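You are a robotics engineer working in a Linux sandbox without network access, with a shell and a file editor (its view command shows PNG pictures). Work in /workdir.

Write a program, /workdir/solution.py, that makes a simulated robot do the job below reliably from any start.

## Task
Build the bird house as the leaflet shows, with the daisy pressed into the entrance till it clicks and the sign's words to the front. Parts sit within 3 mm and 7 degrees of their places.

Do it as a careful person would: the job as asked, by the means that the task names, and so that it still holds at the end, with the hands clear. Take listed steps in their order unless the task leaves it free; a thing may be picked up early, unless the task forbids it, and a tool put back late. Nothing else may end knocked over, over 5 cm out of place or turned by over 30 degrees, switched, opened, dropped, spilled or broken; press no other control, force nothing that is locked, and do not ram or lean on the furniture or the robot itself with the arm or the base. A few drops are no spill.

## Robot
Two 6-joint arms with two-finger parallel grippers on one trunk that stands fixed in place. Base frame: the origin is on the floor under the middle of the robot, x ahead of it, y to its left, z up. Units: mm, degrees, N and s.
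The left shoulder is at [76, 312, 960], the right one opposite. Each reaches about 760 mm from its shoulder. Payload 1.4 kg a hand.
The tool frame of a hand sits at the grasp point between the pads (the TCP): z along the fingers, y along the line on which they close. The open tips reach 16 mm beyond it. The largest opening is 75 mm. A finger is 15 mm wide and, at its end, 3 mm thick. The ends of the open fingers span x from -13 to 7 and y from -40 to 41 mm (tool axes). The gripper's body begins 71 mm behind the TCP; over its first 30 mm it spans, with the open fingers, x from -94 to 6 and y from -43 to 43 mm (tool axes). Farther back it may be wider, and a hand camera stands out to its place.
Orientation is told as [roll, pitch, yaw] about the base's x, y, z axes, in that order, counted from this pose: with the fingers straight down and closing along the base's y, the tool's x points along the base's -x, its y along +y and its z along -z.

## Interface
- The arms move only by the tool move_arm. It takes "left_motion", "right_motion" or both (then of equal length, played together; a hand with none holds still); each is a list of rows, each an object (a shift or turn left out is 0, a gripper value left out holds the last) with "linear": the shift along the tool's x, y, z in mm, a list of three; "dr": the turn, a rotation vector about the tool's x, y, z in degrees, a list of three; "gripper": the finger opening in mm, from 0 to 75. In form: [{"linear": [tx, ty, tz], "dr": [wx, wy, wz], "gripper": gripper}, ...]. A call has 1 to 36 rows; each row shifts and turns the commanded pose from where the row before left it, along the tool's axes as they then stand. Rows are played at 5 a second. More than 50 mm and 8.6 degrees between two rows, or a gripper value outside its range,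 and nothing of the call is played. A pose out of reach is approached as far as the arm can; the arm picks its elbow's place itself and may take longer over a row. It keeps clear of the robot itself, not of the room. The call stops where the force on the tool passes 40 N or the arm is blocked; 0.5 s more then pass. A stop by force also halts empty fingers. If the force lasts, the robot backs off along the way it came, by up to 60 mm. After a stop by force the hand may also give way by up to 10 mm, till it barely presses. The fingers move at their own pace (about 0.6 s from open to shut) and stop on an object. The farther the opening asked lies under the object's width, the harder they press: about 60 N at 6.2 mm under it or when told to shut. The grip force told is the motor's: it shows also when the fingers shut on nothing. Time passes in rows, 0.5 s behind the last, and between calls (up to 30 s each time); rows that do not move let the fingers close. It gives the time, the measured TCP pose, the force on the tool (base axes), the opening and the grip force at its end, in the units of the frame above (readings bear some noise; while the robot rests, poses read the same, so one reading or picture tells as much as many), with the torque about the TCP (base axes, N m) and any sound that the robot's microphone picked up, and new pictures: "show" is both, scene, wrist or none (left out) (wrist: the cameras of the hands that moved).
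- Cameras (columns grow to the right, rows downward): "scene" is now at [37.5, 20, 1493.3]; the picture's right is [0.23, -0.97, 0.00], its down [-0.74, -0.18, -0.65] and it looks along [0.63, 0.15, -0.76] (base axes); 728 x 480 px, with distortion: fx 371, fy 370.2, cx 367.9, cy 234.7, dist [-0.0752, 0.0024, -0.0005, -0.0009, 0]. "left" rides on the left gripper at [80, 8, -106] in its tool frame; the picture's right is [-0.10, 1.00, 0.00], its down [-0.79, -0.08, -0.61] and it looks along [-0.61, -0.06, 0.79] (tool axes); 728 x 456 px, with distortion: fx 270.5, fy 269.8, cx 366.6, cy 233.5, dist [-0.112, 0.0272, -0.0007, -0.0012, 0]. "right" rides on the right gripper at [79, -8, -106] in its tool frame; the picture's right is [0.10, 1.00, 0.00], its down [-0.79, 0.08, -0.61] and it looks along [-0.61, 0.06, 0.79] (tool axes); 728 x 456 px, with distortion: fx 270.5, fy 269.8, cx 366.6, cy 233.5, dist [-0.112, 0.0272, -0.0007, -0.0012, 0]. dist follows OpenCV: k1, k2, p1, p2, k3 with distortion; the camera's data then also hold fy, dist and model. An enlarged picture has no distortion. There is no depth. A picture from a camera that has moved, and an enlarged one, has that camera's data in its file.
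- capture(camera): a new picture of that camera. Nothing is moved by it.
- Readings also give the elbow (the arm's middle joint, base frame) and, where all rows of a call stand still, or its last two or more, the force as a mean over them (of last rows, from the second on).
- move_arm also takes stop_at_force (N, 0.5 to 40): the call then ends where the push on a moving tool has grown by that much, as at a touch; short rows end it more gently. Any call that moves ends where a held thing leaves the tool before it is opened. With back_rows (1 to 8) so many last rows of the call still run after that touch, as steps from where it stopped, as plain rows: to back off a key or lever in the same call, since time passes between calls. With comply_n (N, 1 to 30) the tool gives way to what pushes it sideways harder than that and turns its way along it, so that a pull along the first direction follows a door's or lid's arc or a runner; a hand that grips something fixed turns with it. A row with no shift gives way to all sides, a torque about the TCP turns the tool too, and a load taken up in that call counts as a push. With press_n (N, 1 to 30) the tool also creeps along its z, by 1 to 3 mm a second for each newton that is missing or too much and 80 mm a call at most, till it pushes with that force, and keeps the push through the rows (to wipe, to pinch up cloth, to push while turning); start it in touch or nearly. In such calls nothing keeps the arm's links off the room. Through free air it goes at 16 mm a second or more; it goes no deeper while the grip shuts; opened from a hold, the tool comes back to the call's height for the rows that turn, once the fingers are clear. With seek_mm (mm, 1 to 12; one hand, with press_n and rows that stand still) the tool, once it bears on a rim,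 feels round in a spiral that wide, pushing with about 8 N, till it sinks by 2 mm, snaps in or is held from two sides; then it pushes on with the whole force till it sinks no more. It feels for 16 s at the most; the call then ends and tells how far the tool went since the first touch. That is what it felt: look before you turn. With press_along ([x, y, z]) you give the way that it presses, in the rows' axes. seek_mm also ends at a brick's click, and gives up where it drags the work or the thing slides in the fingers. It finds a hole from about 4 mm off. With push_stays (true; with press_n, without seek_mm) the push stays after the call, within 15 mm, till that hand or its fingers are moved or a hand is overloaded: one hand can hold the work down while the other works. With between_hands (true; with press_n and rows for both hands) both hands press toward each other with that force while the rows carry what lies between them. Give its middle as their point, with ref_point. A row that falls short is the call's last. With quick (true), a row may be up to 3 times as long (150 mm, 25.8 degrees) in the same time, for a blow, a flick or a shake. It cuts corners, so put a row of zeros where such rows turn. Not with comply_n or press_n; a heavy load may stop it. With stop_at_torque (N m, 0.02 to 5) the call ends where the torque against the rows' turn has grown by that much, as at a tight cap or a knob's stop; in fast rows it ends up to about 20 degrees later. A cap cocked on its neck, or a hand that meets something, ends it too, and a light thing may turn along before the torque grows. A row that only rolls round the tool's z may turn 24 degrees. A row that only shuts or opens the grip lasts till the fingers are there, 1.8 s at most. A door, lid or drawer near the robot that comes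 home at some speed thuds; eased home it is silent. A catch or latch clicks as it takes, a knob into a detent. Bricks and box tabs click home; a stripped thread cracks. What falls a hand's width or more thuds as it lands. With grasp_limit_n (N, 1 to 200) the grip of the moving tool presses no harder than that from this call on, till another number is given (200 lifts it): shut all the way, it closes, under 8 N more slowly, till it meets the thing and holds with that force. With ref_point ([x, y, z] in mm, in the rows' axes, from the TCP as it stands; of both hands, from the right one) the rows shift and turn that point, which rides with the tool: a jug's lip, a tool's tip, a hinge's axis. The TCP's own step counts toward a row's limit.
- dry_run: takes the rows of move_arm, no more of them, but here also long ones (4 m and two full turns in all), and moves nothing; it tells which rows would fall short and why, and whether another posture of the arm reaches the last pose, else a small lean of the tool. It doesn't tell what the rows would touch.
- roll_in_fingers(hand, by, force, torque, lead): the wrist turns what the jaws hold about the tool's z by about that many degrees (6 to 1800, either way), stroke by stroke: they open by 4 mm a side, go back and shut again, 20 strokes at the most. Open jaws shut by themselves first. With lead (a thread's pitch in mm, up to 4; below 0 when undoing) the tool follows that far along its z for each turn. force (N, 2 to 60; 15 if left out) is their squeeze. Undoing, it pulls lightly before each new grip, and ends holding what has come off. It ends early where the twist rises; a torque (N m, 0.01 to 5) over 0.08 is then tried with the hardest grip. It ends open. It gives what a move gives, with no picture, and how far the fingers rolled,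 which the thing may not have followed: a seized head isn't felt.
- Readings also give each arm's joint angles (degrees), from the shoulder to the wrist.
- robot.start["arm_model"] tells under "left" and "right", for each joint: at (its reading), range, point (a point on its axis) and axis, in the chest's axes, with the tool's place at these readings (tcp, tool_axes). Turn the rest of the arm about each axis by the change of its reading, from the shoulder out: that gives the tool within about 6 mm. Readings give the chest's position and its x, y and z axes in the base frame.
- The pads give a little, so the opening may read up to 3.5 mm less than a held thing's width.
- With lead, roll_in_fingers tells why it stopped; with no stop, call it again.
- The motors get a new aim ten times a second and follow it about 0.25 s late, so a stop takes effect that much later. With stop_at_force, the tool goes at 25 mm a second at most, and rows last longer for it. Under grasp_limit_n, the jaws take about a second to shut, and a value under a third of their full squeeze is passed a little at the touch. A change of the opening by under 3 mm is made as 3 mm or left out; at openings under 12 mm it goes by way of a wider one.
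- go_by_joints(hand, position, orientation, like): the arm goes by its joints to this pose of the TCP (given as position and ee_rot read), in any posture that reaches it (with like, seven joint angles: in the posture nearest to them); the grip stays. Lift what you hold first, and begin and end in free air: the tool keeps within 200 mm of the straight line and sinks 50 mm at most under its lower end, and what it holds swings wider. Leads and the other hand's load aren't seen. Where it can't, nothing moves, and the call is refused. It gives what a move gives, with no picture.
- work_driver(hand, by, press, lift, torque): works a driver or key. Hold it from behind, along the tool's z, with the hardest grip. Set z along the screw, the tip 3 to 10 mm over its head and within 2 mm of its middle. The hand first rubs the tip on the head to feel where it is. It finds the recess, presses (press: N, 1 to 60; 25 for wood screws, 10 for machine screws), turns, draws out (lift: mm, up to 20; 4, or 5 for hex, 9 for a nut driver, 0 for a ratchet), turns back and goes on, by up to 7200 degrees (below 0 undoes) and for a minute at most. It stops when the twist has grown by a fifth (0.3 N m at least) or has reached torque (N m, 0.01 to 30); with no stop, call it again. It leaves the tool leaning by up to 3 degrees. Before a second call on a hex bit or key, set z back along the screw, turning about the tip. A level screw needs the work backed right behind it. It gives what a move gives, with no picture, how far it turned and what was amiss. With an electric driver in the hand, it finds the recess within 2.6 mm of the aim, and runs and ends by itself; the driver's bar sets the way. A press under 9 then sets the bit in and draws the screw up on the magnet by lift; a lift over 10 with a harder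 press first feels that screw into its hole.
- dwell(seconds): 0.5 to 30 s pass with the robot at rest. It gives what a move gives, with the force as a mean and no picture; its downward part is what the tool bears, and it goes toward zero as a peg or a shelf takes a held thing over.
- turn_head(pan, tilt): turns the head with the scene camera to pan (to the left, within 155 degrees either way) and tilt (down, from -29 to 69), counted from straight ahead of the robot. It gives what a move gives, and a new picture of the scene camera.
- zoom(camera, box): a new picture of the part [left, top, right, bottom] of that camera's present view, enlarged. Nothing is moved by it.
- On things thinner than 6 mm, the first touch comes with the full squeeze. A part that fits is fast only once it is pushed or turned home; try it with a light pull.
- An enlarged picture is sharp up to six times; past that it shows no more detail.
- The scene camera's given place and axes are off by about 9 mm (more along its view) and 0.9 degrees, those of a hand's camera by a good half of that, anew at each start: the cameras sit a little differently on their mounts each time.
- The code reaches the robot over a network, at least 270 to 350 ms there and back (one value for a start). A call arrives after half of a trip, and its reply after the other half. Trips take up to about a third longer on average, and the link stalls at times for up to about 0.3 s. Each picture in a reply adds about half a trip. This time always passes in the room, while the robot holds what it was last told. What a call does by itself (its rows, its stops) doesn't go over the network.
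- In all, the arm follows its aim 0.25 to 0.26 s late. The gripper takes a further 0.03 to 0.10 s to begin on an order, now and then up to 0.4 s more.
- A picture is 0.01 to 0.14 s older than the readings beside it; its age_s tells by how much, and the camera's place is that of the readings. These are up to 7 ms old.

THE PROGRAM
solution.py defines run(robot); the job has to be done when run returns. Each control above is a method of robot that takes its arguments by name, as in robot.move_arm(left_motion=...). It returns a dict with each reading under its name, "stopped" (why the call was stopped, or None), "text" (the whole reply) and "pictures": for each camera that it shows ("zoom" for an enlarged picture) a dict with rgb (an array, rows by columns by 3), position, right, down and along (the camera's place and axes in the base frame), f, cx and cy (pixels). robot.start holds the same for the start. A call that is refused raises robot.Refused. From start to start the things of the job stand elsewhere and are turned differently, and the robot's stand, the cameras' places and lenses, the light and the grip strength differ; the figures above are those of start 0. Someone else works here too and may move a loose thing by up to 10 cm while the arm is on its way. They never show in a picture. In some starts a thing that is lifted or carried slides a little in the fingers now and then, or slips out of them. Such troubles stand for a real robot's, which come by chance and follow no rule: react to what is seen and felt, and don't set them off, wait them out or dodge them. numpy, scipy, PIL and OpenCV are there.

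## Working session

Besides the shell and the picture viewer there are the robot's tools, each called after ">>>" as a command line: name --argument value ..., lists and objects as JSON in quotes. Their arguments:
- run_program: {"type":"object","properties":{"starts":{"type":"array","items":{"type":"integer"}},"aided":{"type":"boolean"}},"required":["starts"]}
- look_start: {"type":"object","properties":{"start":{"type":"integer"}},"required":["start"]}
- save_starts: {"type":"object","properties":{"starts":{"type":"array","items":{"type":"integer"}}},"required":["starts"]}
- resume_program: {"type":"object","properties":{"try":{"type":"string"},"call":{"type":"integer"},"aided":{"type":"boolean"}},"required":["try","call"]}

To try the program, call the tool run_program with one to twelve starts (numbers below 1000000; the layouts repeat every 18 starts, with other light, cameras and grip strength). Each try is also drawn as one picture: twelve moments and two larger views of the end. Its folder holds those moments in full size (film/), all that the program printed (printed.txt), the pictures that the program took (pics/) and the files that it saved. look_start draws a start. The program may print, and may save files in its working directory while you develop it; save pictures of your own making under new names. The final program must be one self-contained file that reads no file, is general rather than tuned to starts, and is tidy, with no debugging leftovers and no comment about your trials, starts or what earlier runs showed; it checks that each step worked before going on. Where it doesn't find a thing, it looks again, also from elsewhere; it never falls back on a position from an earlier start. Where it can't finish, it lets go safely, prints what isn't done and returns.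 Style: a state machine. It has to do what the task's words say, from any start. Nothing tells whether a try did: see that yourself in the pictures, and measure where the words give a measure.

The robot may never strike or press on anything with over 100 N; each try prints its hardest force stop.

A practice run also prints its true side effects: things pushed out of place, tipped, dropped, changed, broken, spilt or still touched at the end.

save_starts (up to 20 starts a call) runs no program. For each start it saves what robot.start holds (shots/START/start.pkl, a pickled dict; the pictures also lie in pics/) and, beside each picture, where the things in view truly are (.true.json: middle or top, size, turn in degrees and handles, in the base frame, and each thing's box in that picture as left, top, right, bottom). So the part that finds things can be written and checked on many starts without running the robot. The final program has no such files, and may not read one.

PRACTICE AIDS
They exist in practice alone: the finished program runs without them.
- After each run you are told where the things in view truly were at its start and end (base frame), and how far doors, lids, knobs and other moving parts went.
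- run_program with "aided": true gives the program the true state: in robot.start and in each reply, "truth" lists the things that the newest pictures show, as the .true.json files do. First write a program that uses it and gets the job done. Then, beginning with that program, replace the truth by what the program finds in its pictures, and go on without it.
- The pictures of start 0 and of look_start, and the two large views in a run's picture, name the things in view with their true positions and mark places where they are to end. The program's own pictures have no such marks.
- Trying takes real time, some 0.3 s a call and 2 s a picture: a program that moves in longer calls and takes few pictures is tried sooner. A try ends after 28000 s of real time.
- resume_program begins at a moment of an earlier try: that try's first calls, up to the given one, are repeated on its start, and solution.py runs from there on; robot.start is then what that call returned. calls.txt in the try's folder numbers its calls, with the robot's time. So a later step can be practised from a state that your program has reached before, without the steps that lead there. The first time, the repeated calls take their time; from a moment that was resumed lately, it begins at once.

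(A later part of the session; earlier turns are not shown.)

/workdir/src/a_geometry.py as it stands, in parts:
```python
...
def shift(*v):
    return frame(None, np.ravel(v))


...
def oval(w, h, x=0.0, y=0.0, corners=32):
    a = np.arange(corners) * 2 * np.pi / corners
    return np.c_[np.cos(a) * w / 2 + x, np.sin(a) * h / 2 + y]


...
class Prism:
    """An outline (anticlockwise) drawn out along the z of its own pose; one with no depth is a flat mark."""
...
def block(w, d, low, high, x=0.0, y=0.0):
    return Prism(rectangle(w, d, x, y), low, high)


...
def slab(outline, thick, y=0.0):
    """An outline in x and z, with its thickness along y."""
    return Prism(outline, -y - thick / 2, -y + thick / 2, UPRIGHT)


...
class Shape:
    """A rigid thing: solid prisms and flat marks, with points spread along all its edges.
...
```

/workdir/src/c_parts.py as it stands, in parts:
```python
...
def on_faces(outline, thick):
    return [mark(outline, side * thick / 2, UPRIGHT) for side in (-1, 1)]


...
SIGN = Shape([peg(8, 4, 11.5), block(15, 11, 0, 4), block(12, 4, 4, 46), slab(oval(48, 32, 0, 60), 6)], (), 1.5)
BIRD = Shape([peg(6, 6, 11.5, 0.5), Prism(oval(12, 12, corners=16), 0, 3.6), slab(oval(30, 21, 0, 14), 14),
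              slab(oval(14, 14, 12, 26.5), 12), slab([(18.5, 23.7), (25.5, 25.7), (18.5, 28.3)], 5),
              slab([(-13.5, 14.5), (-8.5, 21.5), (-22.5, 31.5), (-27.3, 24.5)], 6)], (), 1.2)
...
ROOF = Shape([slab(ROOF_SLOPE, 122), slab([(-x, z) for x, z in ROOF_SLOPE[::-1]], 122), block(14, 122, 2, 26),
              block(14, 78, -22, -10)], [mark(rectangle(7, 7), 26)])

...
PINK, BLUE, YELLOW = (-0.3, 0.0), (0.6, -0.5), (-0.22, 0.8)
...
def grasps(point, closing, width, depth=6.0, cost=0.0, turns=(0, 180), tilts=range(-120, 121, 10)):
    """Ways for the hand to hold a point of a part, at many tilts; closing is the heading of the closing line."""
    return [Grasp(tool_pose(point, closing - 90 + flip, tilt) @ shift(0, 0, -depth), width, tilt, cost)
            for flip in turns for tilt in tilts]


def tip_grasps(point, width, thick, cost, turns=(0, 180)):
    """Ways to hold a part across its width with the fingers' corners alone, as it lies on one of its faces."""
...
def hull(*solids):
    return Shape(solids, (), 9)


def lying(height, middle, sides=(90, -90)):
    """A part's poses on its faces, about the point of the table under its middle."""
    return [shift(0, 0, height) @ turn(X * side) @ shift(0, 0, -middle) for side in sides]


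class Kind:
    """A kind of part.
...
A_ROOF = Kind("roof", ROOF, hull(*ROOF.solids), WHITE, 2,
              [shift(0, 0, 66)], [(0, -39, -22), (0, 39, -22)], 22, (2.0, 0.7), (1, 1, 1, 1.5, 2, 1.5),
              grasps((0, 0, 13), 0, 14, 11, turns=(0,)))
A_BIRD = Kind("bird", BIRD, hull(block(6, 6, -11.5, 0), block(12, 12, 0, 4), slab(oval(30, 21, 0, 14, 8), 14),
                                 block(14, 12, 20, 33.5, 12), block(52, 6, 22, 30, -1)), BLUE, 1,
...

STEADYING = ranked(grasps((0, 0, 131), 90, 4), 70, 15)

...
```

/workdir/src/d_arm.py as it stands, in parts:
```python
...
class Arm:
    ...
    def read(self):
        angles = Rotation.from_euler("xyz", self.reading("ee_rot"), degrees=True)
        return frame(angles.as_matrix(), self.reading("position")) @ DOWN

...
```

```bash
cd /workdir && cat src/h_job.py; cat mk.sh dry.sh; ls dev; cat dev/drylib.py
```

```text
# ---------------------------------------------------------------- the job

PATIENCE = 10


class Job:
    """The state machine: each state is a method that gives the next one."""

    def __init__(self, robot):
        self.link = Link(robot)
        self.scene = Scene(self.link)
        self.hands = [Hand(self.link, name, self.scene) for name in ("left", "right")]
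        for hand, other in zip(self.hands, self.hands[::-1]):
            hand.other = other
        self.unready = list(self.hands)
        self.part = self.plan = self.steadying = self.base = None
        self.setbacks, self.fewest_open = 0, len(STEPS)

    def run(self, state):
        while state:
            try:
                state = state()
            except Trouble as trouble:
                print(f"Setback: {trouble}.")
                self.setbacks += 1
                state = self.recover if self.setbacks < PATIENCE else self.give_up

    def survey(self):
        for hand in self.hands:
            hand.park()
        self.scene.survey()
        return self.take_bearings if self.unready else self.choose

    def take_bearings(self):
        self.unready[0].take_bearings()
        self.unready.pop(0).park()
        return self.take_bearings if self.unready else self.survey

    def choose(self):
        """Picks the next step of the leaflet, the part for it and the way to get it there."""
        scene, steps = self.scene, self.scene.open_steps()
        if not steps:
            return self.finish
        if len(steps) < self.fewest_open:
            self.setbacks, self.fewest_open = 0, len(steps)
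        kind, held = STEPS[steps[0]].kind, [hand.part for hand in self.hands if hand.part]
        astray = (np.abs(offset(scene.home(), scene.bases["plate"])) > (12, 12, 9, 9, 9, 6)).any()
        can_shove = astray and not held and len(steps) < len(STEPS)
        if can_shove and steps[0] <= 4:
            return self.turn_plate
        goal = scene.slot(steps[0])
        if len(steps) == len(STEPS):
            goal = min(map(scene.slot, (2, 3)), key=lambda place: norm(place.pose[:3, 3] - self.hands[0].shoulder))
        parts = held or sorted((part for part in scene.standing() if part.kind is kind and part.step is None),
                               key=lambda part: norm(part.pose[:3, 3] - scene.bases["plate"][:3, 3]))
        if not parts:
            raise Trouble(f"no {kind.name} is to be seen")
        for planner in (self.plan_direct, self.plan_by_socket, self.plan_by_rest):
            for self.part in parts:
                self.plan = planner(self.part, goal) if self.part.kind is kind else None
                if self.plan:
                    return self.steady if held else self.pick
            if can_shove:
                return self.turn_plate
        raise Trouble(f"the {kind.name} cannot be brought to its place")

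    def plan_direct(self, part, goal):
        hands = sorted(self.hands, key=lambda hand: norm(hand.shoulder - part.pose[:3, 3]))
        if part.kind is not A_DAISY:
            return direct_plan(hands, part, goal, hands[0].room(part))
        gable = self.scene.built(goal.guides[0])
        for hand in hands:
            helper = hand.other
            found = ways(helper, gable.kind, STEADYING, self.scene.pose_of(gable), Z, helper.room(gable), PICK_PLAY)
            for grasp in sorted(found, key=lambda grasp: grasp.cost + found[grasp].cost)[:3]:
                balls = arm_balls(helper, helper.solve([found[grasp].part @ grasp.hand])[0], hand_balls(12))[0]
                if plan := direct_plan([hand], part, goal, Room(self.scene.obstacles(part), balls)):
                    self.steadying = gable, grasp, found[grasp]
                    return plan
        return None

    def plan_by_socket(self, part, goal):
        return detour_plan(self.hands, part, goal, self.scene.sockets(part, goal), self.hands[0].room(part))

    def plan_by_rest(self, part, goal):
        stops = self.scene.sockets(part, goal) + self.scene.rests(part)
        return detour_plan(self.hands, part, goal, stops, self.hands[0].room(part))

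    @property
    def two_handed(self):
        return self.part.kind is A_DAISY and self.plan.goal.step is not None

    def turn_plate(self):
        scene = self.scene
        strokes = [(stroke, hand, handle) for handle in map(scene.built, range(8)) if handle
                   for hand in self.hands if (stroke := hand.stroke(handle, scene.home()))]
        if not strokes:
            raise Trouble("the plate cannot be turned")
        stroke, hand, handle = min(strokes, key=lambda option: option[0][0])
        hand.shove(handle, *stroke[1:])
        return self.survey

    def pick(self):
        self.plan.arm.take(self.part, self.plan)
        return self.steady

    def steady(self):
        """The other hand takes hold of the gable into which the daisy is pressed."""
        if self.two_handed:
            self.plan.arm.other.grasp(*self.steadying)
        return self.carry

    def carry(self):
        self.base = self.plan.arm.carry(self.plan)
        return self.insert

    def insert(self):
        hand = self.plan.arm
        if not self.plan.goal.sink:
            hand.lay_down(self.plan, self.base)
        elif self.two_handed:
            hand.press_home(hand.enter(self.plan, self.base))
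        else:
            hand.push_home(hand.enter(self.plan, self.base))
        return self.release

    def release(self):
        self.plan.arm.let_go(self.plan.grasp, self.plan.place)
        if self.two_handed:
            self.plan.arm.other.let_go(*self.steadying[1:])
        return self.check

    def check(self):
        part, goal = self.part, self.plan.goal
        seat, right = self.plan.arm.sight_seat(part, self.plan)
        part.pose, part.out = self.scene.bases[goal.base] @ seat, goal.out
        if goal.step is not None:
            if not right:
                raise Trouble(f"the {part.kind.name} does not sit right")
            part.step, part.seat = goal.step, seat
        return self.survey

    def recover(self):
        for hand in sorted(self.hands, key=lambda hand: not hand.part):
            hand.back_off()
        return self.survey

    def finish(self):
        print("The bird house is built.")

    def give_up(self):
        print("Not done:", ", ".join(STEPS[step].kind.name for step in self.scene.open_steps()))


def run(robot):
    job = Job(robot)
    job.run(job.survey)
#!/bin/bash
# dev build: [-r run call] [experiment files]   (-r embeds the job's state at that call, for resume_program)
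cd /workdir; : > /tmp/resume.py
if [ "$1" = -r ]; then python - $2 $3 > /tmp/resume.py <<'P'
import sys,pickle,base64
S=pickle.load(open(f'runs/{sys.argv[1]}/states.pkl','rb'))[0];k=[k for k in S if k[0]==int(sys.argv[2])][0]
print(f'CALL0={k[0]}\nRESUME=({k[1]!r},{base64.b64encode(S[k])!r})');print(k,file=sys.stderr)
P
shift 3; fi
cat src/*.py dev/probe.py /tmp/resume.py "$@" dev/spy.py > solution.py; python -m py_compile solution.py
cd /workdir; export OMP_NUM_THREADS=1
a=();b=();n=0;for i in "$@"; do if ((n++%2)); then a+=($i); else b+=($i); fi; done
python dev/dry.py ${a[@]} > /tmp/a0 2>&1 & python dev/dry.py ${b[@]} > /tmp/a1 2>&1; wait; cat /tmp/a0 /tmp/a1
base.py
cal.py
cal2.py
cal3.py
dry.py
drylib.py
dv.py
ex.py
ex10.py
ex2.py
ex3.py
ex4.py
ex5.py
ex6.py
ex7.py
ex8.py
ex9.py
fake.py
fing.py
fing2.py
gam.py
kin.py
meas.py
off.py
probe.py
show.py
spy.py
starts0.png
starts1.png
starts2.png
t1.py
t10.py
t11.py
t12.py
t13.py
t14.py
t2.py
t3.py
t4.py
t5.py
t6.py
t7.py
t8.py
t9.py
v.png
v2.png
v3.png
v4.png
# kinematic dry run of the whole job: perfect arms, perfect vision
exec(open('/workdir/dev/off.py').read())
import types,traceback
class DryRobot:
    Refused=RuntimeError
    def __init__(s,i):
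        s.start=start(i);s.state=dict(s.start);s.n=0;s.rows=0
        s.ch={h:Chain(s.start['arm_model'][h],np.array(s.start['chest position'])) for h in('left','right')}
        s.T={h:frame(Rotation.from_euler('xyz',s.start[h+'_ee_rot'],degrees=True).as_matrix(),s.start[h+'_position'])@DOWN for h in s.ch}
        s.width={'left':0,'right':0}
    def move_arm(s,**k):
        s.n+=1;s.state=dict(s.state,stopped=None,text='')
        for h in s.ch:
            rows=k.get(h+'_motion',[]);s.rows+=len(rows);assert len(rows)<=36
            for r in rows:
                assert norm(r['linear'])<50 and norm(r['dr'])<8.6,r
                s.T[h]=s.T[h]@nudge(np.r_[r['linear'],r['dr']])
                if 'gripper' in r: s.state[h+'_finger_gap']=max(r['gripper'],s.width[h]-1)
            if rows:
                q,m=s.ch[h].solve(s.T[h]);assert m[0]<1 and s.ch[h].room(q)[0]>-1,('reach',m,q)
                s.state.update({h+'_position':s.T[h][:3,3].copy(),h+'_ee_rot':Rotation.from_matrix((s.T[h]@DOWN)[:3,:3]).as_euler('xyz',degrees=True),h+'_joint angles':np.insert(q[0],2,0)})
        return s.state
    def dwell(s,**k): return s.state
class SPY: _n=0
def locate(views,shape,g,*a,**k): return Sighting(np.reshape(g,(-1,4,4))[0],0.9,100)
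Hand.view=lambda s,*a,**k:types.SimpleNamespace(pose=s.pose)
Hand.calibrate=lambda s:True
Scene.close_view=lambda s,*a,**k:None
Hand.push_home=Hand.press_home=lambda s,goal:s.go(goal@inv(s.hold))
_g=Hand.grasp
def _grasp(s,part,grasp,way,*a,**k):
    s.link.robot.width[s.name]=grasp.width;OUT.append(f'{part.kind.name[:3]}:{s.name[0].upper()}{grasp.width:.0f}/{grasp.tilt}');return _g(s,part,grasp,way,*a,**k)
Hand.grasp=_grasp
_s=Hand.shove
def _shove(s,*a):
    _s(s,*a);OUT[-1]+=f'(turn>{yaw_of(s.scene.bases["plate"]):.0f})'
Hand.shove=_shove
_t=Hand.travel
def _travel(s,*a,**k):
    try: return _t(s,*a,**k)
    except Trouble: OUT.append('NOWAY@'+traceback.extract_stack()[-2].name);raise
Hand.travel=_travel
def dry(i,edit=None):
    global OUT
    OUT=[];r=DryRobot(i);job=Job(r);sc=job.scene;P,BL,BR,parts=layout(i)
    if not any(k is A_BIRD for k,_ in parts): parts.append((A_BIRD,BR@shift(100,85,12)))
    if not any(k is A_ROOF for k,_ in parts): parts.append((A_ROOF,BR@shift(-45,80,66)))
    if not any(k is A_DAISY for k,_ in parts): parts.append((A_DAISY,BR@shift(-30,-30,9)))
    def survey():
        if not sc.bases:
            sc.bases.update(plate=P,left=BL,right=BR)
            for p in sc.parts: p.pose=parts.pop([k is p.kind for k,_ in parts].index(True))[1]
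            if edit: edit(sc)
    sc.survey=survey;t=time.time()
    globals()['print']=lambda *a,**k:OUT.append(str(a[0])) if isinstance(a[0],str) and a[0].endswith('.') else None
    try: job.run(job.survey)
    except Exception: OUT.append(traceback.format_exc(limit=-3))
    del globals()['print']
    print(i,f'{time.time()-t:.0f}s calls={r.n} rows={r.rows} built={sum(p.step is not None for p in sc.parts)}',' '.join(OUT),flush=True)

OUT=[]
def setup(i,upto):
    r=DryRobot(i);job=Job(r);sc=job.scene;P,BL,BR,parts=layout(i)
    if not any(k is A_BIRD for k,_ in parts): parts.append((A_BIRD,BR@shift(100,85,12)))
    if not any(k is A_ROOF for k,_ in parts): parts.append((A_ROOF,BR@shift(-45,80,66)))
    if not any(k is A_DAISY for k,_ in parts): parts.append((A_DAISY,BR@shift(-30,-30,9)))
    sc.bases.update(plate=standing(*P[:3,3],-90),left=BL,right=BR);sc.bases['plate']=sc.home()
    for n,p in enumerate(sc.parts):
        p.pose=parts.pop([k is p.kind for k,_ in parts].index(True))[1]
        if n<upto: p.step,p.seat=n,STEPS[n].slot
    sc.survey=lambda:None;job.unready=[]
    for h in job.hands: h.fly(h.parked)
    return job
def names(found):
    d={}
    for g,w in found.items(): d.setdefault((round(g.width),round(float(apply(g.hand,(0,0,0))[0]/4)) if g.width<10 else 0,round(yaw_of(g.hand@turn(Z*90))/90)%4),[]).append(g.tilt)
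    return {k:sorted(v) for k,v in d.items()}
PATIENCE=2
```

```bash
cd /workdir && cat dev/t14.py dev/t9.py dev/t11.py dev/t12.py dev/off.py dev/spy.py dev/probe.py dev/show.py
```

```text
exec(open('/workdir/dev/show.py').read().split("if __"+"name")[0])
def get(run,calls,name):
    L=pickle.load(open(f'runs/{run}/log.pkl','rb'));out=[]
    for c in calls:
        e=[e for e in L if e[1]==name and e[2][0][0]==c][0];v=pic(run,c);v.pose=e[2][0][1];out.append([v,e[4],[]])
    return out
def bird(bw,bh,bz,hd,hx,hz,ht,kx,kz,k0,k1,kt,tx,tz,ta,tw,tt,cw,ch,pw,pl,ex,ez):
    tail=apply(standing(tx,tz,0,ta),[(0,-tw/2,0),(0,tw/2,0),(-20,tw/2,0),(-20,-tw/2,0)])[:,:2]
    return Shape([peg(pw,pw,pl,0.5),block(cw,cw,0,ch),slab(oval(bw,bh,0,bz),14),slab(oval(hd,hd,hx,hz),ht),slab([(17.5,k0),(kx,kz),(17.5,k1)],kt),slab(tail,tt)],on_faces(oval(2.2,2.2,ex,ez,8),ht),1.2,True)
par=dict(bw=30,bh=21,bz=14,hd=14,hx=12,hz=26.5,ht=12,kx=25.5,kz=25.7,k0=23.5,k1=28.7,kt=4,tx=-9.3,tz=16.4,ta=-36,tw=8.6,tt=6,cw=10,ch=3.6,pw=6,pl=11.5,ex=14,ez=28.3)
vs=get('021_start0',(63,65),'bird')+get('022_start0',(59,68,70,72),'bird')
for e in vs[:3]: e[2]=[(Shape([block(18,18,-12,0)]),None)]
H=inv([g for g in A_BIRD.grasps if g.tilt==0 and g.width==14][0].hand)
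for e in vs[3:]: e[2]=[(Shape([s.moved(shift(0,sd*6.5,0)) for s in FINGERS[sd].solids],(),50),'h') for sd in(-1,1)]
hold=inv(vs[3][0].pose@inv(frame()))
L=pickle.load(open('runs/022_start0/states.pkl','rb'))[1]
def cov(e,T): return [(s,T if w is None else T@HAND) for s,w in e[2]]
g=[g for g in A_BIRD.grasps if g.tilt==0 and g.width==14];HAND=min((x.hand for x in g),key=lambda h:norm(offset(vs[3][1]@h@shift(80,-8,-106),vs[3][0].pose)[:3]))
sh=bird(**par)
for e in vs:
    s=locate([e[0]],sh,e[1],(5,5,5,3,3,3),across(e[0],e[1],14,.5,6,2),cov(e,e[1]));e[1]=s.pose
    s=locate([e[0]],sh,e[1],(5,5,5,3,3,3),across(e[0],e[1],3,.3,4,2),cov(e,e[1]));e[1]=s.pose;print(s.support)
def sc(par):
    sh=bird(**par);r=[locate([e[0]],sh,e[1],(1,1,1,1,1,1),None,cov(e,e[1])) for e in vs];return sum(x.support for x in r),r
best,r=sc(par);print(best)
for st in (.6,.3,.15):
    for k in par:
        if k in('pl','pw') and st>.5: continue
        for d in (-st,st):
            while True:
                q=dict(par);q[k]=round(q[k]+d*(3 if k=='ta' else 1),2)
                b,rr=sc(q)
                if b>best+.008:
                    best,par,r=b,q,rr
                    for e,x in zip(vs,r): e[1]=x.pose
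                else: break
    print(best,par,[round(x.support,2) for x in r],flush=True)
ims=[]
for e in vs:
    v=e[0];v.rgb=np.uint8(255*(v.rgb/255)**.6);im=draw(v,[(bird(**par),e[1])],cov(e,e[1]),s=1.5);c=(v.project(apply(e[1],[BIRD.middle]))[0]*1.5).astype(int).clip(250,(842,434))
    ims.append(im[c[1]-250:c[1]+250,c[0]-250:c[0]+250])
sheet(ims,3)
exec(open('/workdir/dev/drylib.py').read())
def names(found):
    d={}
    for g,w in found.items(): d.setdefault((round(g.width),g.cost>=2 and abs(g.tilt)>=40 and g.width>20 and abs(apply(g.hand,(0,0,16))[1])>3 and 'tip' or '',round(yaw_of(g.hand@turn(Z*90))/90)%4),[]).append(g.tilt)
    return {k:sorted(v) for k,v in d.items()}
step=int(sys.argv[1])
for i in map(int,sys.argv[2:]):
    job=setup(i,step);sc=job.scene;kind=STEPS[step].kind
    print('layout',i,'plate',sc.bases['plate'][:2,3],'mid',sc.middle[:2])
    for part in [p for p in sc.parts if p.kind is kind and p.step is None]:
        room=job.hands[0].room(part)
        print(' part',part.pose[:3,3],round(yaw_of(part.pose)),part.pose[2,2],'on board',(inv(sc.bases['right'])@part.pose)[:3,3])
        for h in job.hands: print(' pick',h.name,names(pick_ways(h,part,usable_grasps(h,kind),room)))
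    for h in job.hands: print(' place',h.name,names(place_ways(h,kind,usable_grasps(h,kind),sc.slot(step),room)))
    for pl in sc.sockets(part,sc.slot(step)):
        print('  socket',pl.pose[:3,3],round(yaw_of(pl.pose)),[names(place_ways(h,kind,usable_grasps(h,kind),pl,room)) for h in job.hands])
exec(open('/workdir/dev/drylib.py').read())
step=int(sys.argv[1])
for i in map(int,sys.argv[2:]):
    OUT=[];job=setup(i,step);t=time.time()
    globals()['print']=lambda *a,**k:OUT.append(str(a[0]))
    try: job.run(job.survey)
    except Exception: OUT.append(traceback.format_exc(limit=-3))
    del globals()['print']
    print(i,f'{time.time()-t:.0f}s',' '.join(OUT),flush=True)
exec(open('/workdir/dev/drylib.py').read())
class Stop(Exception): pass
def nm(o): return 'STAND' if o is STAND else 'TABLE' if o is TABLE else 'SCEN' if o[0] is SCENERY else next((kk.name for kk in KN.values() if kk.solid is o[0]),'base')
def _tr(s,*goals,opening=None):
    try: return _t(s,*goals,opening=opening)
    except Trouble:
        q0=s.joints;q1,sl=s.solve([goals[0]]);balls=s.balls(opening);obs=s.scene.obstacles()
        print(traceback.extract_stack()[-2].name,'from',q0,s.pose[:3,3],s.pose[:3,2],'to',q1,sl,goals[0][:3,3],goals[0][:3,2])
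        for name,T in (('start',s.pose),('goal',goals[0])):
          for up in (0,10,20,30,50,80):
            q,sl=s.solve([shift(0,0,up)@T]);b=arm_balls(s,q,balls);gaps=[Room([o]).gap(b)[0] for o in obs];k=np.argsort(gaps)[:3]
            print('  ',name,up,q[0].round(0),sl.round(1),[(nm(obs[j]),round(float(gaps[j]),1)) for j in k],'all',s.room().gap(b))
        raise Stop
Hand.travel=_tr
for a in sys.argv[1:]:
    i,step=map(int,a.split(':'));job=setup(i,step)
    try: job.run(job.survey)
    except Stop: pass
exec(open('/workdir/dev/dv.py').read())
class FR:
    def __init__(s,i): s.start=start(i)
KN={'corner post':A_POST,'side wall':A_WALL,'plain gable':A_GABLE,'entrance gable':AN_ENTRANCE,'daisy ring':A_DAISY,'garden sign':A_SIGN,'picket fence':A_FENCE,'pitched roof':A_ROOF,'wooden bird':A_BIRD}
def true_pose(t):
    k=KN[t['name']]
    if k is A_BIRD and t['tilt']>60: return standing(*t['centre'],t['yaw'])@turn(X*90)@shift(0.9,0,-11)
    T=standing(t['centre'][0],t['centre'][1],t['foot_top_z'][0]-k.shape.points[:,2].min(),t['yaw'])
    return T@shift(.9,0,0) if k is A_BIRD else T
def layout(i):
    T=truth(i);parts=[(KN[n],true_pose(t)) for n in KN for t in T.get(n,[])]
    t=T['lawn plate'][0];P=standing(*t['centre'][:2],766,t['yaw'])
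    g=[p for k,p in parts if k is AN_ENTRANCE][0];BL=standing(g[0,3],g[1,3],756,yaw_of(g))@shift(-65,-90,0)
    s=[p for k,p in parts if k is A_SIGN]
    if s: BR=standing(s[0][0,3],s[0][1,3],756,yaw_of(s[0]))@shift(-95,30,0)
    else: BR=shift(0,-590,0)@BL
    for side,B in (('left',BL),('right',BR)):
        for k,p,_ in HOLDERS[side]:
            Q=B@shift(p)
            if k is not A_BIRD and not any(norm(q[:2,3]-Q[:2,3])<20 for _,q in parts): parts.append((k,Q))
    return P,BL,BR,parts
def arms(i):
    l=Link(FR(i));return {h:Arm(l,h) for h in ('left','right')}

def sim(i,P2,only=None):
    P,BL,BR,parts=layout(i);A=arms(i);mid=(BL[:3,3]+BR[:3,3])/2
    fixed=SURROUNDINGS+[(SCENERY,shift(mid[0],mid[1],0)),(BOARDS['left'],BL),(BOARDS['right'],BR),(PLATE,P2)];done=[];out=[]
    for k,slot,_ in STEPS:
        c=[n for n,(kk,_) in enumerate(parts) if kk is k]
        if not c: out.append((k.name,None));done.append((k.solid,P2@slot));continue
        c.sort(key=lambda n:abs(parts[n][1][1,3]))
        if only is None or k in only:
            pl=[]
            for n in c[:2]:
                room=Room(fixed+done+[(kk.solid,q) for m,(kk,q) in enumerate(parts) if m!=n])
                p=direct_plan(sorted(A.values(),key=lambda a:norm(a.shoulder-parts[n][1][:3,3])),k,parts[n][1],Z*RISE,P2@slot,room)
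                if p: pl.append((p.cost,n,p))
                if p and p.cost<3: break
            out.append((k.name,min(pl)[2] if pl else False));c=[min(pl)[1]] if pl else c
        parts.pop(c[0])
        done.append((k.solid,P2@slot))
    return out
def brief(out): return ' '.join(n[:3]+('?' if p is None else ' XX' if p is False else f':{p.arm.name[0].upper()}{p.grasp.width:.0f}/{p.grasp.tilt}({p.cost:.1f})') for n,p in out)


import pickle, time, sys, traceback
np.set_printoptions(precision=2,suppress=True,linewidth=170)
LOG=[]
class Spy:
    def __init__(s,robot):
        s._r=robot;s.start=robot.start;s.Refused=robot.Refused;s._n=globals().get('CALL0',0);s._f=open('spy.txt','w');s.truth=robot.start.get('truth');s._t=0
    def __getattr__(s,name):
        def f(**k):
            r=getattr(s._r,name)(**k);s._n+=1
            if r.get('truth'): s.truth=r['truth']
            h='left' if 'left_motion' in k or k.get('camera')=='left' or k.get('hand')=='left' else 'right'
            extra=[l for l in r['text'].split('\n') if not l.startswith(('time_s','left','right','chest','head pan'))]
            line=f"{s._n} {name} "+str({a:(len(b) if 'motion' in a else b) for a,b in k.items()})
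            if 'left_position' in r:
                s._t=r['time_s']
                line+=f" t={r['time_s']} p={r[h+'_position']} r={r[h+'_ee_rot']} f={r[h+'_force']} gap={r[h+'_finger_gap']} g={r[h+'_grip_force']}"
                odd=[a for a in r if not a.startswith(('time_s','left','right','chest','head pan','text','pictures','truth','stopped'))]
                line+=f" stopped={r['stopped']} "+str({a:r[a] for a in odd})+' | '.join(extra)[:300]
            s._f.write(line+'\n');s._f.flush()
            return r
        return f
_run=run
def run(robot):
    global SPY
    SPY=Spy(robot)
    try: _run(SPY)
    except Exception: traceback.print_exc(file=sys.stdout)
    pickle.dump(LOG,open('log.pkl','wb'));pickle.dump((STATES,PLAYS),open('states.pkl','wb'))
    print('cpu',time.process_time(),'calls',SPY._n,'t',SPY._t)


import pickle, base64, io, os, zlib
KN={'corner post':A_POST,'side wall':A_WALL,'plain gable':A_GABLE,'entrance gable':AN_ENTRANCE,'daisy ring':A_DAISY,'garden sign':A_SIGN,'picket fence':A_FENCE,'pitched roof':A_ROOF,'wooden bird':A_BIRD}
NAMES={id(k.shape):k.name for k in KN.values()};NAMES.update({id(v):k for k,v in BASES.items()})
_locate=locate
_vis=open('vision.txt','w')
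def locate(views,shape,pose,spread,span=None,cover=(),axes=None):
    s=_locate(views,shape,pose,spread,span,cover,axes);pose=min(np.reshape(pose,(-1,4,4)),key=lambda p:norm(offset(p,s.pose)))
    _vis.write(f"{SPY._n} {NAMES.get(id(shape),'house')} sup={s.support:.2f} n={s.shown:.0f} d={offset(pose,s.pose)} at={s.pose[:3,3].round(1)} yaw={yaw_of(s.pose):.1f} up={s.pose[2,2]:.2f}\n");_vis.flush()
    LOG.append((SPY._n,NAMES.get(id(shape),'house'),[(getattr(v,'call',None),v.pose) for v in views],pose,s.pose,s.support,axes))
    return s
_vinit=View.__init__
def _vi(self,picture): _vinit(self,picture);self.call=SPY._n
View.__init__=_vi
def note(*a): SPY._f.write('# '+' '.join(map(str,a))+'\n');SPY._f.flush()
_play=Arm.play
PLAYS=[]
def _p(s,*a,**k):
    r=_play(s,*a,**k);PLAYS.append((SPY._n,s.name,s.aim,s.read,s.joints,s.force,np.array(s.reading('ft_torque'))));return r
Arm.play=_p
def report(sc):
    print('bases',{k:(v[:2,3].round(1).tolist(),round(float(yaw_of(v)),1)) for k,v in sc.bases.items()})
    for p in sc.parts:
        T=sc.pose_of(p)
        print('  ',p.kind.name,p.step,None if T is None else (apply(T,p.kind.shape.middle).round(1),round(float(yaw_of(T)),1),round(float(np.degrees(np.arccos(min(1,T[2,2])))),1)))

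class _Pk(pickle.Pickler):
    def persistent_id(s,o):
        if isinstance(o,Kind): return 'K'+o.name
        if isinstance(o,Link): return 'L'
        if isinstance(o,type) and globals().get(o.__name__) is o: return 'T'+o.__name__
        if isinstance(o,np.ndarray) and o.size>20000: return 'N'
class _Un(pickle.Unpickler):
    def persistent_load(s,i):
        return {'K':lambda:[k for k in KN.values() if k.name==i[1:]][0],'L':lambda:s.link,'T':lambda:globals()[i[1:]],'N':lambda:None}[i[0]]()
def save_state(job,name):
    b=io.BytesIO();_Pk(b).dump(job);STATES[SPY._n,name]=zlib.compress(b.getvalue())
STATES={};RESUME=None
def resumed(robot):
    name,blob=RESUME;u=_Un(io.BytesIO(zlib.decompress(base64.b64decode(blob))));u.link=Link(robot);job=u.load();job.scene.chart=None
    if 'left_position' not in u.link.latest: u.link.call('dwell',seconds=0.5)
    return job,getattr(job,name)
def _wrap(name):
    f=getattr(Job,name)
    def g(s):
        note(name,s.part and s.part.kind.name,s.plan and s.plan.goal.step);save_state(s,name);return f(s)
    g.__name__=name;setattr(Job,name,g)
for _n,_f in list(vars(Job).items()):
    if callable(_f) and _f.__code__.co_argcount==1 and _n!='run': _wrap(_n)
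_sp=Hand.sight_place
def _sight_place(s,plan,base):
    b,g=_sp(s,plan,base);P=s.pose@s.hold;k=s.part.kind
    note('  mouth',(apply(inv(g)@P,k.mouth)-k.mouth-(0,0,plan.goal.sink)).round(1).tolist(),'rot',rotvec(inv(g)@P).round(1),'lag',offset(s.read,s.aim).round(1)[:3]);return b,g
Hand.sight_place=_sight_place
_ld=Hand.lead
def _lead(s,goal,*c):
    _ld(s,goal,*c)
    if c[-1]<0: note('  lead',round(c[-1],1),'->',offset(goal,s.pose@s.hold).round(1))
Hand.lead=_lead
_ph=Hand.push_home
def _push(s,goal,*a):
    try: _ph(s,goal,*a)
    finally: note('  push_home',offset(goal,s.pose@s.hold).round(1))
Hand.push_home=_push
_ss=Hand.sight_seat
def _seat(s,part,plan):
    r=_ss(s,part,plan);note('  seat',r[1],offset(nearest_twin(part.kind,plan.goal.slot,r[0]),r[0]).round(1));return r
Hand.sight_seat=_seat
_print=print
def print(*a,**k):
    _print(*a,**k)
    if a and str(a[0]).startswith('Setback'): note(*a);_print('   at call',SPY._n)
def run(robot):
    if RESUME: job,state=resumed(robot);job.run(state)
    else: job=Job(robot);job.run(job.survey)
# usage: show.py run call [call...] : pictures used in the fits logged at these calls, with fitted outlines
exec(open('/workdir/dev/dv.py').read())
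SH={k.name:k.shape for k in (A_POST,A_WALL,A_GABLE,AN_ENTRANCE,A_DAISY,A_SIGN,A_FENCE,A_ROOF,A_BIRD)};SH.update(BASES)
def pic(run,n):
    fs=sorted(glob.glob(f'/workdir/runs/{run}/pics/*.png'),key=lambda p:int(p.split('/')[-1].split('_')[0]));fs=[f for f in fs if '/000_' not in f]
    ns=[int(l.split()[0]) for l in open(f'/workdir/runs/{run}/spy.txt') if l.split()[1] in ('capture','zoom','turn_head')]
    return load(fs[len(fs)-len(ns)+ns.index(n)])
def show(run,calls,overlay=True,s=1):
    L=pickle.load(open(f'/workdir/runs/{run}/log.pkl','rb'));ims=[]
    for c in calls:
        es=[e for e in L if any(n==c for n,_ in e[2])]
        v=pic(run,c)
        im=cv2.resize(v.rgb[...,::-1],None,fx=s,fy=s,interpolation=cv2.INTER_CUBIC)
        if es and overlay:
            v.pose=[p for n,p in es[0][2] if n==c][0]
            things=[(SH[e[1]],e[4]) for e in es if e[1] in SH]
            for k,t in enumerate(things): draw(v,[t],[o for o in things if o[0] is not t[0]],s,im,[(0,0,255),(255,0,0),(0,255,255),(255,0,255)][k%4])
        cv2.putText(im,str(c),(5,20),0,.7,(255,255,255),2);ims.append(im)
    return ims
if __name__=='__main__':
    a=sys.argv[1:];raw='raw' in a;a=[x for x in a if x!='raw']
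    ims=show(a[0],[int(x) for x in a[1:]],not raw);sheet(ims,2 if len(ims)>1 else 1,size=(728,456))
```

View /workdir/dev/v.png

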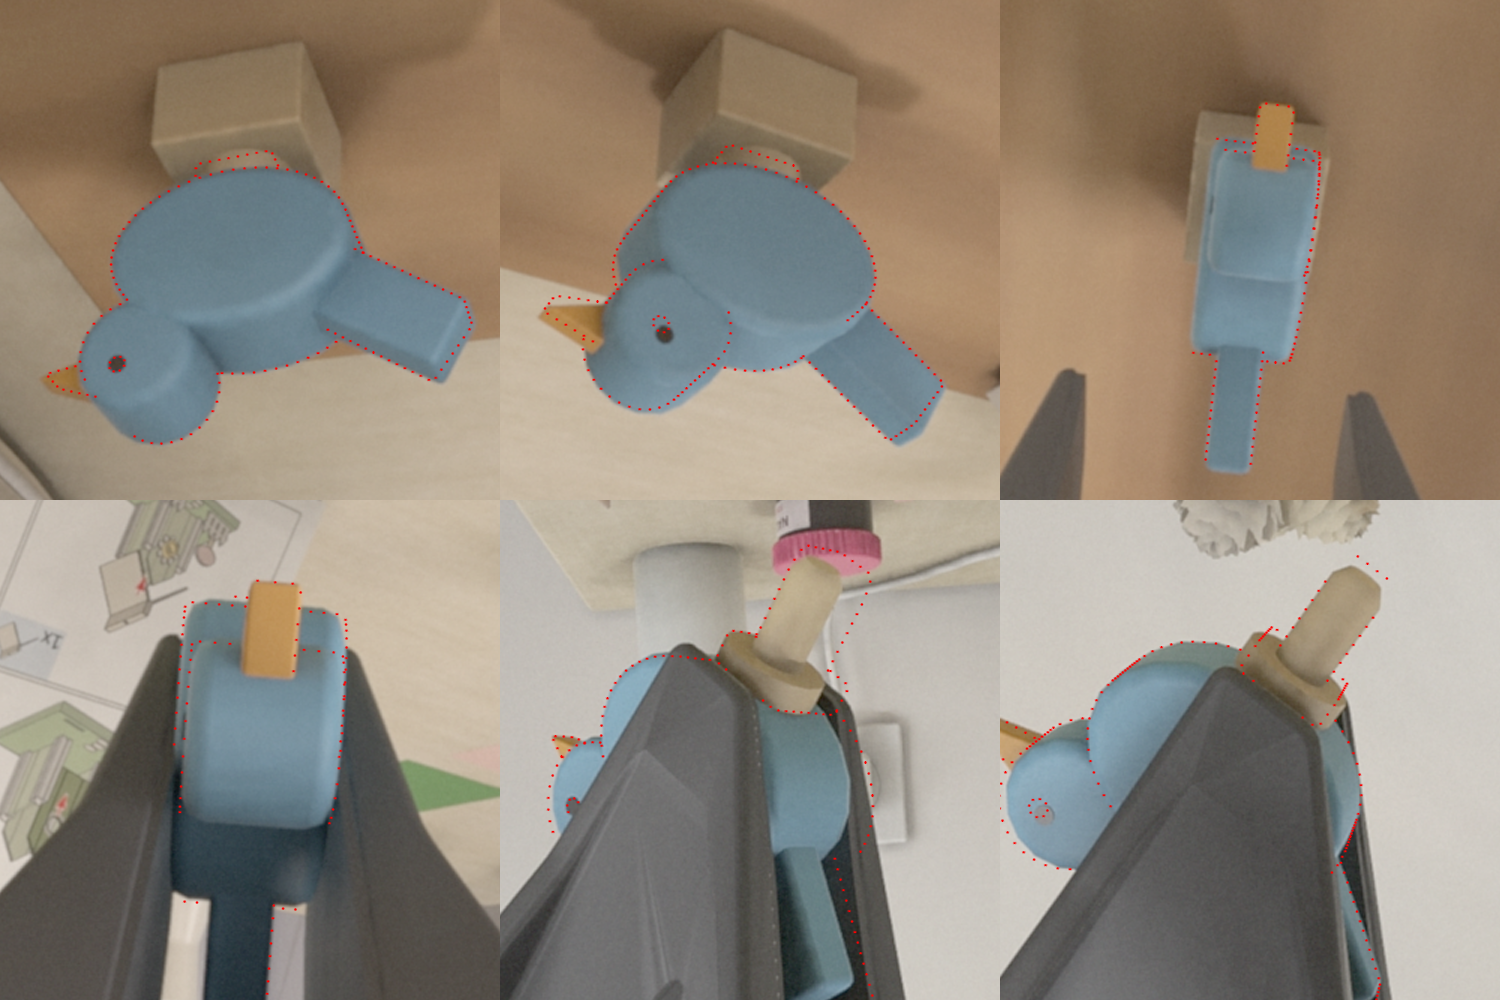

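```bash
cd /workdir && sed -i 's/peg(pw,pw,pl,0.5),block(cw,cw,0,ch)/Prism(oval(pw-2,pw-2,corners=16),-pl,1.5-pl),Prism(oval(pw,pw,corners=16),1.5-pl,0),Prism(oval(cw,cw,corners=16),0,ch)/; s/^par=.*/par=dict(bw=30.3,bh=21,bz=14,hd=14,hx=12,hz=27,ht=12,kx=25.5,kz=26.4,k0=25,k1=29.2,kt=4,tx=-9.3,tz=16.4,ta=-36,tw=8.6,tt=6,cw=12,ch=3.6,pw=6,pl=11,ex=14,ez=29)/; s/for st in (.6,.3,.15)/for st in (.4,.2)/' dev/t14.py && OMP_NUM_THREADS=1 timeout 560 python dev/t14.py
```

```text
0.6971476930197903
0.49724839043677327
0.8131452815378079
0.6529073911426061
0.5693720628912153
0.5650156053748492
3.7409278450852286
3.8499005660098673 {'bw': 30.3, 'bh': 21.4, 'bz': 14, 'hd': 14, 'hx': 12, 'hz': 27, 'ht': 12, 'kx': 25.5, 'kz': 26.4, 'k0': 24.6, 'k1': 29.2, 'kt': 4, 'tx': -9.3, 'tz': 16.4, 'ta': -36, 'tw': 9.0, 'tt': 6, 'cw': 12, 'ch': 3.6, 'pw': 6, 'pl': 11, 'ex': 14, 'ez': 29} [np.float64(0.72), np.float64(0.52), np.float64(0.81), np.float64(0.66), np.float64(0.58), np.float64(0.57)]
3.8499005660098673 {'bw': 30.3, 'bh': 21.4, 'bz': 14, 'hd': 14, 'hx': 12, 'hz': 27, 'ht': 12, 'kx': 25.5, 'kz': 26.4, 'k0': 24.6, 'k1': 29.2, 'kt': 4, 'tx': -9.3, 'tz': 16.4, 'ta': -36, 'tw': 9.0, 'tt': 6, 'cw': 12, 'ch': 3.6, 'pw': 6, 'pl': 11, 'ex': 14, 'ez': 29} [np.float64(0.72), np.float64(0.52), np.float64(0.81), np.float64(0.66), np.float64(0.58), np.float64(0.57)]
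```

View /workdir/dev/v.png

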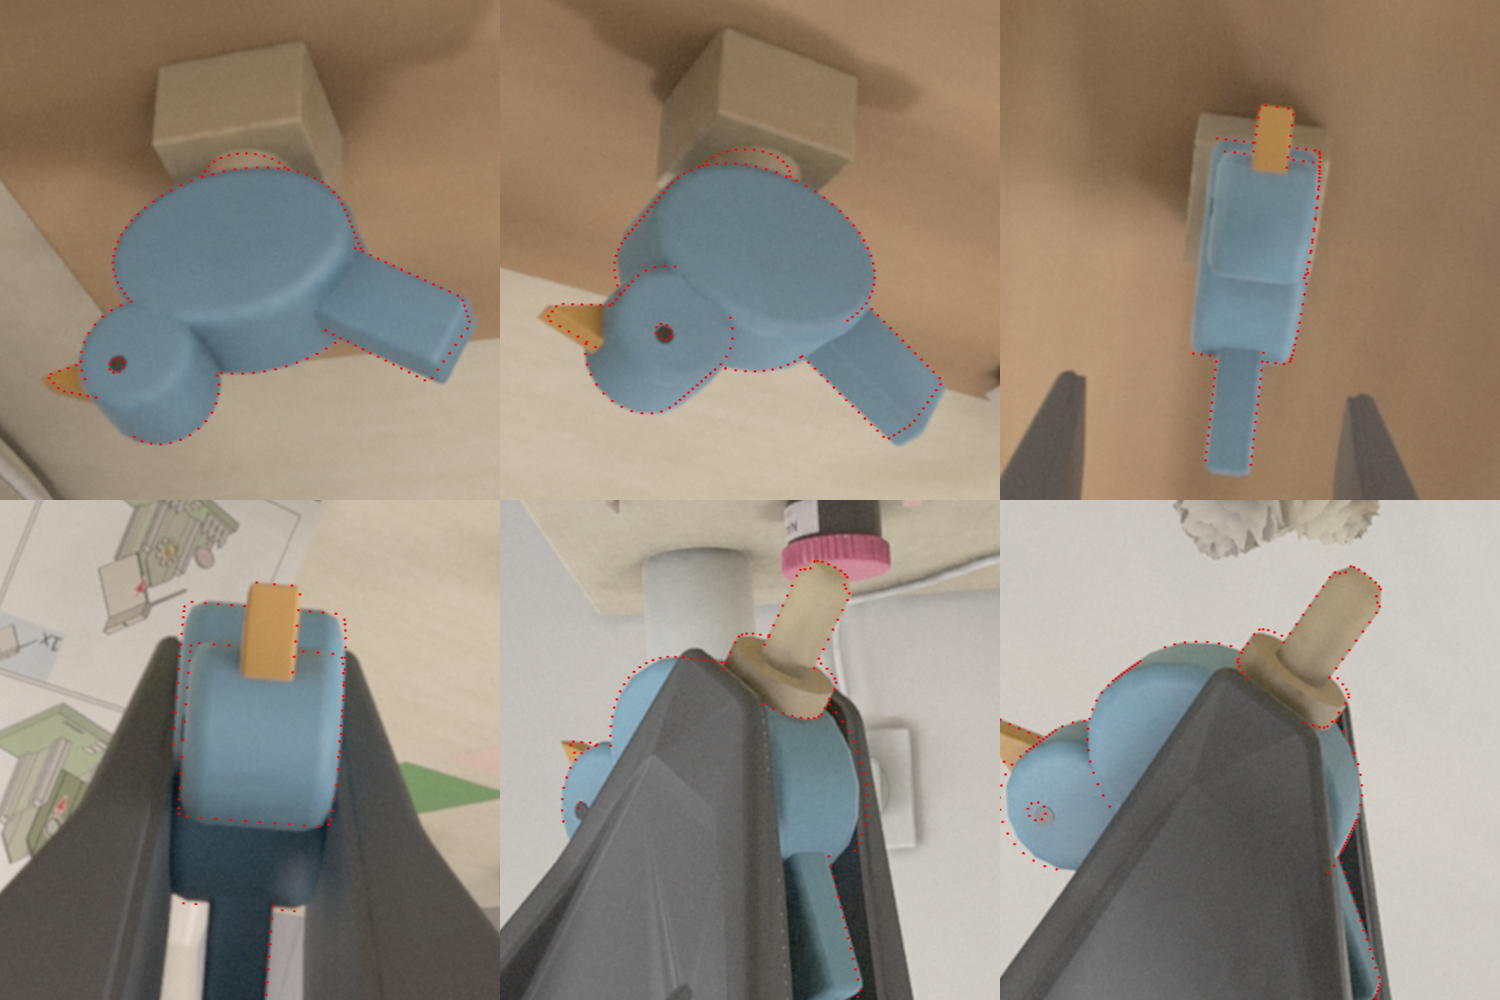

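```bash
cd /workdir && python - <<'E'
import re
p='src/c_parts.py';s=open(p).read()
a=s.index('BIRD = Shape(');b=s.index('PETAL =')
s=s[:a]+'''BIRD = Shape([Prism(oval(4, 4, corners=16), -11, -9.5), Prism(oval(6, 6, corners=16), -9.5, 0),
              Prism(oval(12, 12, corners=16), 0, 3.6), slab(oval(30.3, 21.4, 0, 14), 14),
              slab(oval(14, 14, 12, 27), 12), slab([(17.5, 24.6), (25.5, 26.4), (17.5, 29.2)], 4),
              slab([(-11.9, 12.8), (-6.7, 20), (-22.8, 31.8), (-28, 24.5)], 6)],
             on_faces(oval(2.2, 2.2, 14, 29, 8), 12), 1.2, smooth=True)
'''+s[b:]
s=s.replace('block(14, 78, -22, -10)]','block(12, 78, -17.5, -4)]')
s=s.replace('[(0, -39, -22), (0, 39, -22)], 22,','[(0, -39, -17.5), (0, 39, -17.5)], 17.5,')
a=s.index('A_BIRD = Kind(');b=s.index('STEADYING =')
s=s[:a]+'''A_BIRD = Kind("bird", BIRD, hull(block(6, 6, -11, 0), block(12, 12, 0, 4), slab(oval(30, 21, 0, 14, 8), 14),
                                 block(14, 12, 20, 34, 12), block(53, 6, 22, 30, -1)), BLUE, 1,
              [shift(0, 0, 11)] + lying(7, 14), [(0, 0, -11)], 11, (0.5, 0.5), (0.5, 0.5, 0.5, 2, 2, 4),
              grasps((0, 0, 15), 90, 14, 8) + grasps((-1.2, 0, 25.5), 0, 53, 7, 1.0)
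              + tip_grasps((-1.2, 0, 25.5), 53, 14, 2), patch=slice(3, 7), rolls=True)

'''+s[b:]
open(p,'w').write(s)
E
grep -n "topples" src/*.py; OMP_NUM_THREADS=1 python dev/t9.py 13 1 13 2 11
```

```text
src/c_parts.py:110:        self.rolls, self.topples = rolls, 10 < sink < 20
src/f_scene.py:273:            if kind.topples and rest[2, 2] > 0.9:
layout 1 plate [430.    55.16] mid [404.06  55.16]
 part [ 447.22 -359.36  763.  ] 107 6.123233995736766e-17 on board [118.46  32.82   7.  ]
 pick left {}
 pick right {(53, 'tip', 0): [90]}
 place left {(14, '', 1): [30, 40, 50, 60, 70, 80, 90], (53, '', 2): [20, 30, 40, 50], (14, '', 3): [-60, -50, -40, -30, -20], (53, 'tip', 2): [40, 50, 60, 60, 70, 70, 80, 80, 90, 90]}
 place right {(14, '', 3): [40, 50, 60, 70, 80, 90], (53, '', 2): [40, 50], (53, 'tip', 2): [40, 50, 60, 60, 70, 70, 80, 80, 90, 90]}
  socket [ 499.07 -339.99  768.  ] -89 [{}, {(14, '', 1): [10, 20, 30, 40, 50], (14, '', 3): [-40, -30, -20, -10, 0, 10], (53, '', 2): [0, 10, 20, 30, 40, 50], (53, 'tip', 2): [40, 50, 60]}]
  socket [ 499.07 -339.99  768.  ] 1 [{}, {(14, '', 1): [0, 10, 20, 30, 40, 50], (53, '', 0): [10, 20, 30, 40, 50], (53, '', 2): [-30, -20, -10, 0, 10], (53, 'tip', 0): [40, 50, 60], (53, 'tip', 2): [-50, -50, -40, -40]}]
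  socket [ 499.07 -339.99  768.  ] 91 [{}, {(14, '', 3): [10, 20, 30, 40, 50], (14, '', 1): [-40, -30, -20, -10, 0, 10], (53, '', 0): [0, 10, 20, 30, 40, 50], (53, 'tip', 0): [40, 50, 60]}]
  socket [ 499.07 -339.99  768.  ] -179 [{}, {(14, '', 3): [0, 10, 20, 30, 40, 50], (53, '', 2): [10, 20, 30, 40, 50], (53, '', 0): [-30, -20, -10, 0, 10], (53, 'tip', 2): [40, 50, 60], (53, 'tip', 0): [-50, -50, -40, -40]}]
layout 13 plate [430.   -51.49] mid [386.4  -51.49]
 part [ 560.99 -417.29  757.  ] 91 6.123233995736765e-17 on board [ 77.68 176.72   1.  ]
 pick left {}
 pick right {}
 place left {(14, '', 1): [40, 50, 60, 70, 80, 90], (53, '', 2): [40, 50], (53, 'tip', 2): [40, 50, 60, 60, 70, 70, 80, 80, 90, 90]}
 place right {(14, '', 3): [30, 40, 50, 60, 70, 80, 90], (53, '', 2): [20, 30, 40, 50], (14, '', 1): [-60, -50, -40, -30, -20], (53, 'tip', 2): [40, 50, 60, 60, 70, 70, 80, 80, 90, 90]}
  socket [ 468.9  -438.01  768.  ] -91 [{}, {(14, '', 1): [10, 20, 30, 40, 50], (14, '', 3): [-40, -30, -20, -10, 0, 10], (53, '', 2): [0, 10, 20, 30, 40, 50], (53, 'tip', 2): [40, 50, 60]}]
  socket [ 468.9  -438.01  768.  ] -1 [{}, {(14, '', 1): [0, 10, 20, 30, 40, 50], (53, '', 0): [10, 20, 30, 40, 50], (53, '', 2): [-30, -20, -10, 0, 10], (53, 'tip', 0): [40, 50, 60], (53, 'tip', 2): [-50, -50, -40, -40]}]
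  socket [ 468.9  -438.01  768.  ] 89 [{}, {(14, '', 3): [10, 20, 30, 40, 50], (14, '', 1): [-40, -30, -20, -10, 0, 10], (53, '', 0): [0, 10, 20, 30, 40, 50], (53, 'tip', 0): [40, 50, 60]}]
  socket [ 468.9  -438.01  768.  ] 179 [{}, {(14, '', 3): [0, 10, 20, 30, 40, 50], (53, '', 2): [10, 20, 30, 40, 50], (53, '', 0): [-30, -20, -10, 0, 10], (53, 'tip', 2): [40, 50, 60], (53, 'tip', 0): [-50, -50, -40, -40]}]
layout 2 plate [462.65 100.95] mid [532.65 100.95]
 part [ 674.83 -299.35  767.  ] -23 1.0 on board [103.28 144.22  11.  ]
 pick left {}
 pick right {(14, '', 1): [40, 50]}
 place left {(14, '', 1): [40, 50, 60, 70, 80], (53, '', 2): [20, 30, 40, 50], (53, 'tip', 2): [40, 50, 60, 60, 70, 70, 80, 80, 90, 90], (14, '', 3): [-60, -50, -40, -30]}
 place right {(14, '', 3): [50, 60, 70, 80, 90], (53, '', 2): [50], (53, 'tip', 2): [60, 60, 70, 70, 80, 80, 90, 90]}
  socket [ 615.76 -294.01  768.  ] -92 [{}, {(53, '', 2): [20, 30, 40, 50], (53, 'tip', 2): [40, 50, 60]}]
  socket [ 615.76 -294.01  768.  ] -2 [{}, {(14, '', 1): [20, 30, 40, 50]}]
  socket [ 615.76 -294.01  768.  ] 88 [{}, {(53, '', 0): [20, 30, 40, 50], (53, 'tip', 0): [40, 50, 60]}]
  socket [ 615.76 -294.01  768.  ] 178 [{}, {(14, '', 3): [20, 30, 40, 50]}]
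layout 11 plate [464.68  -7.65] mid [534.68  -7.65]
 part [ 656.82 -377.63  767.  ] 24 1.0 on board [ 85.92 125.69  11.  ]
 pick left {}
 pick right {(14, '', 1): [40, 50], (53, '', 0): [50], (53, 'tip', 0): [50, 60], (53, 'tip', 2): [-50, -40, -40]}
 place left {(14, '', 1): [40, 50, 60, 70, 80, 90], (53, '', 2): [40, 50], (53, 'tip', 2): [40, 50, 60, 60, 70, 70, 80, 80, 90, 90]}
 place right {(14, '', 3): [40, 50, 60, 70, 80, 90], (53, '', 2): [30, 40, 50], (53, 'tip', 2): [40, 50, 60, 60, 70, 70, 80, 80, 90, 90], (14, '', 1): [-40, -30]}
  socket [ 615.9  -391.01  768.  ] -91 [{}, {(53, '', 2): [20, 30, 40, 50], (53, 'tip', 2): [40, 50, 60]}]
  socket [ 615.9  -391.01  768.  ] -1 [{}, {(14, '', 1): [20, 30, 40, 50]}]
  socket [ 615.9  -391.01  768.  ] 89 [{}, {(53, '', 0): [20, 30, 40, 50], (53, 'tip', 0): [40, 50, 60]}]
  socket [ 615.9  -391.01  768.  ] 179 [{}, {(14, '', 3): [20, 30, 40, 50]}]
```

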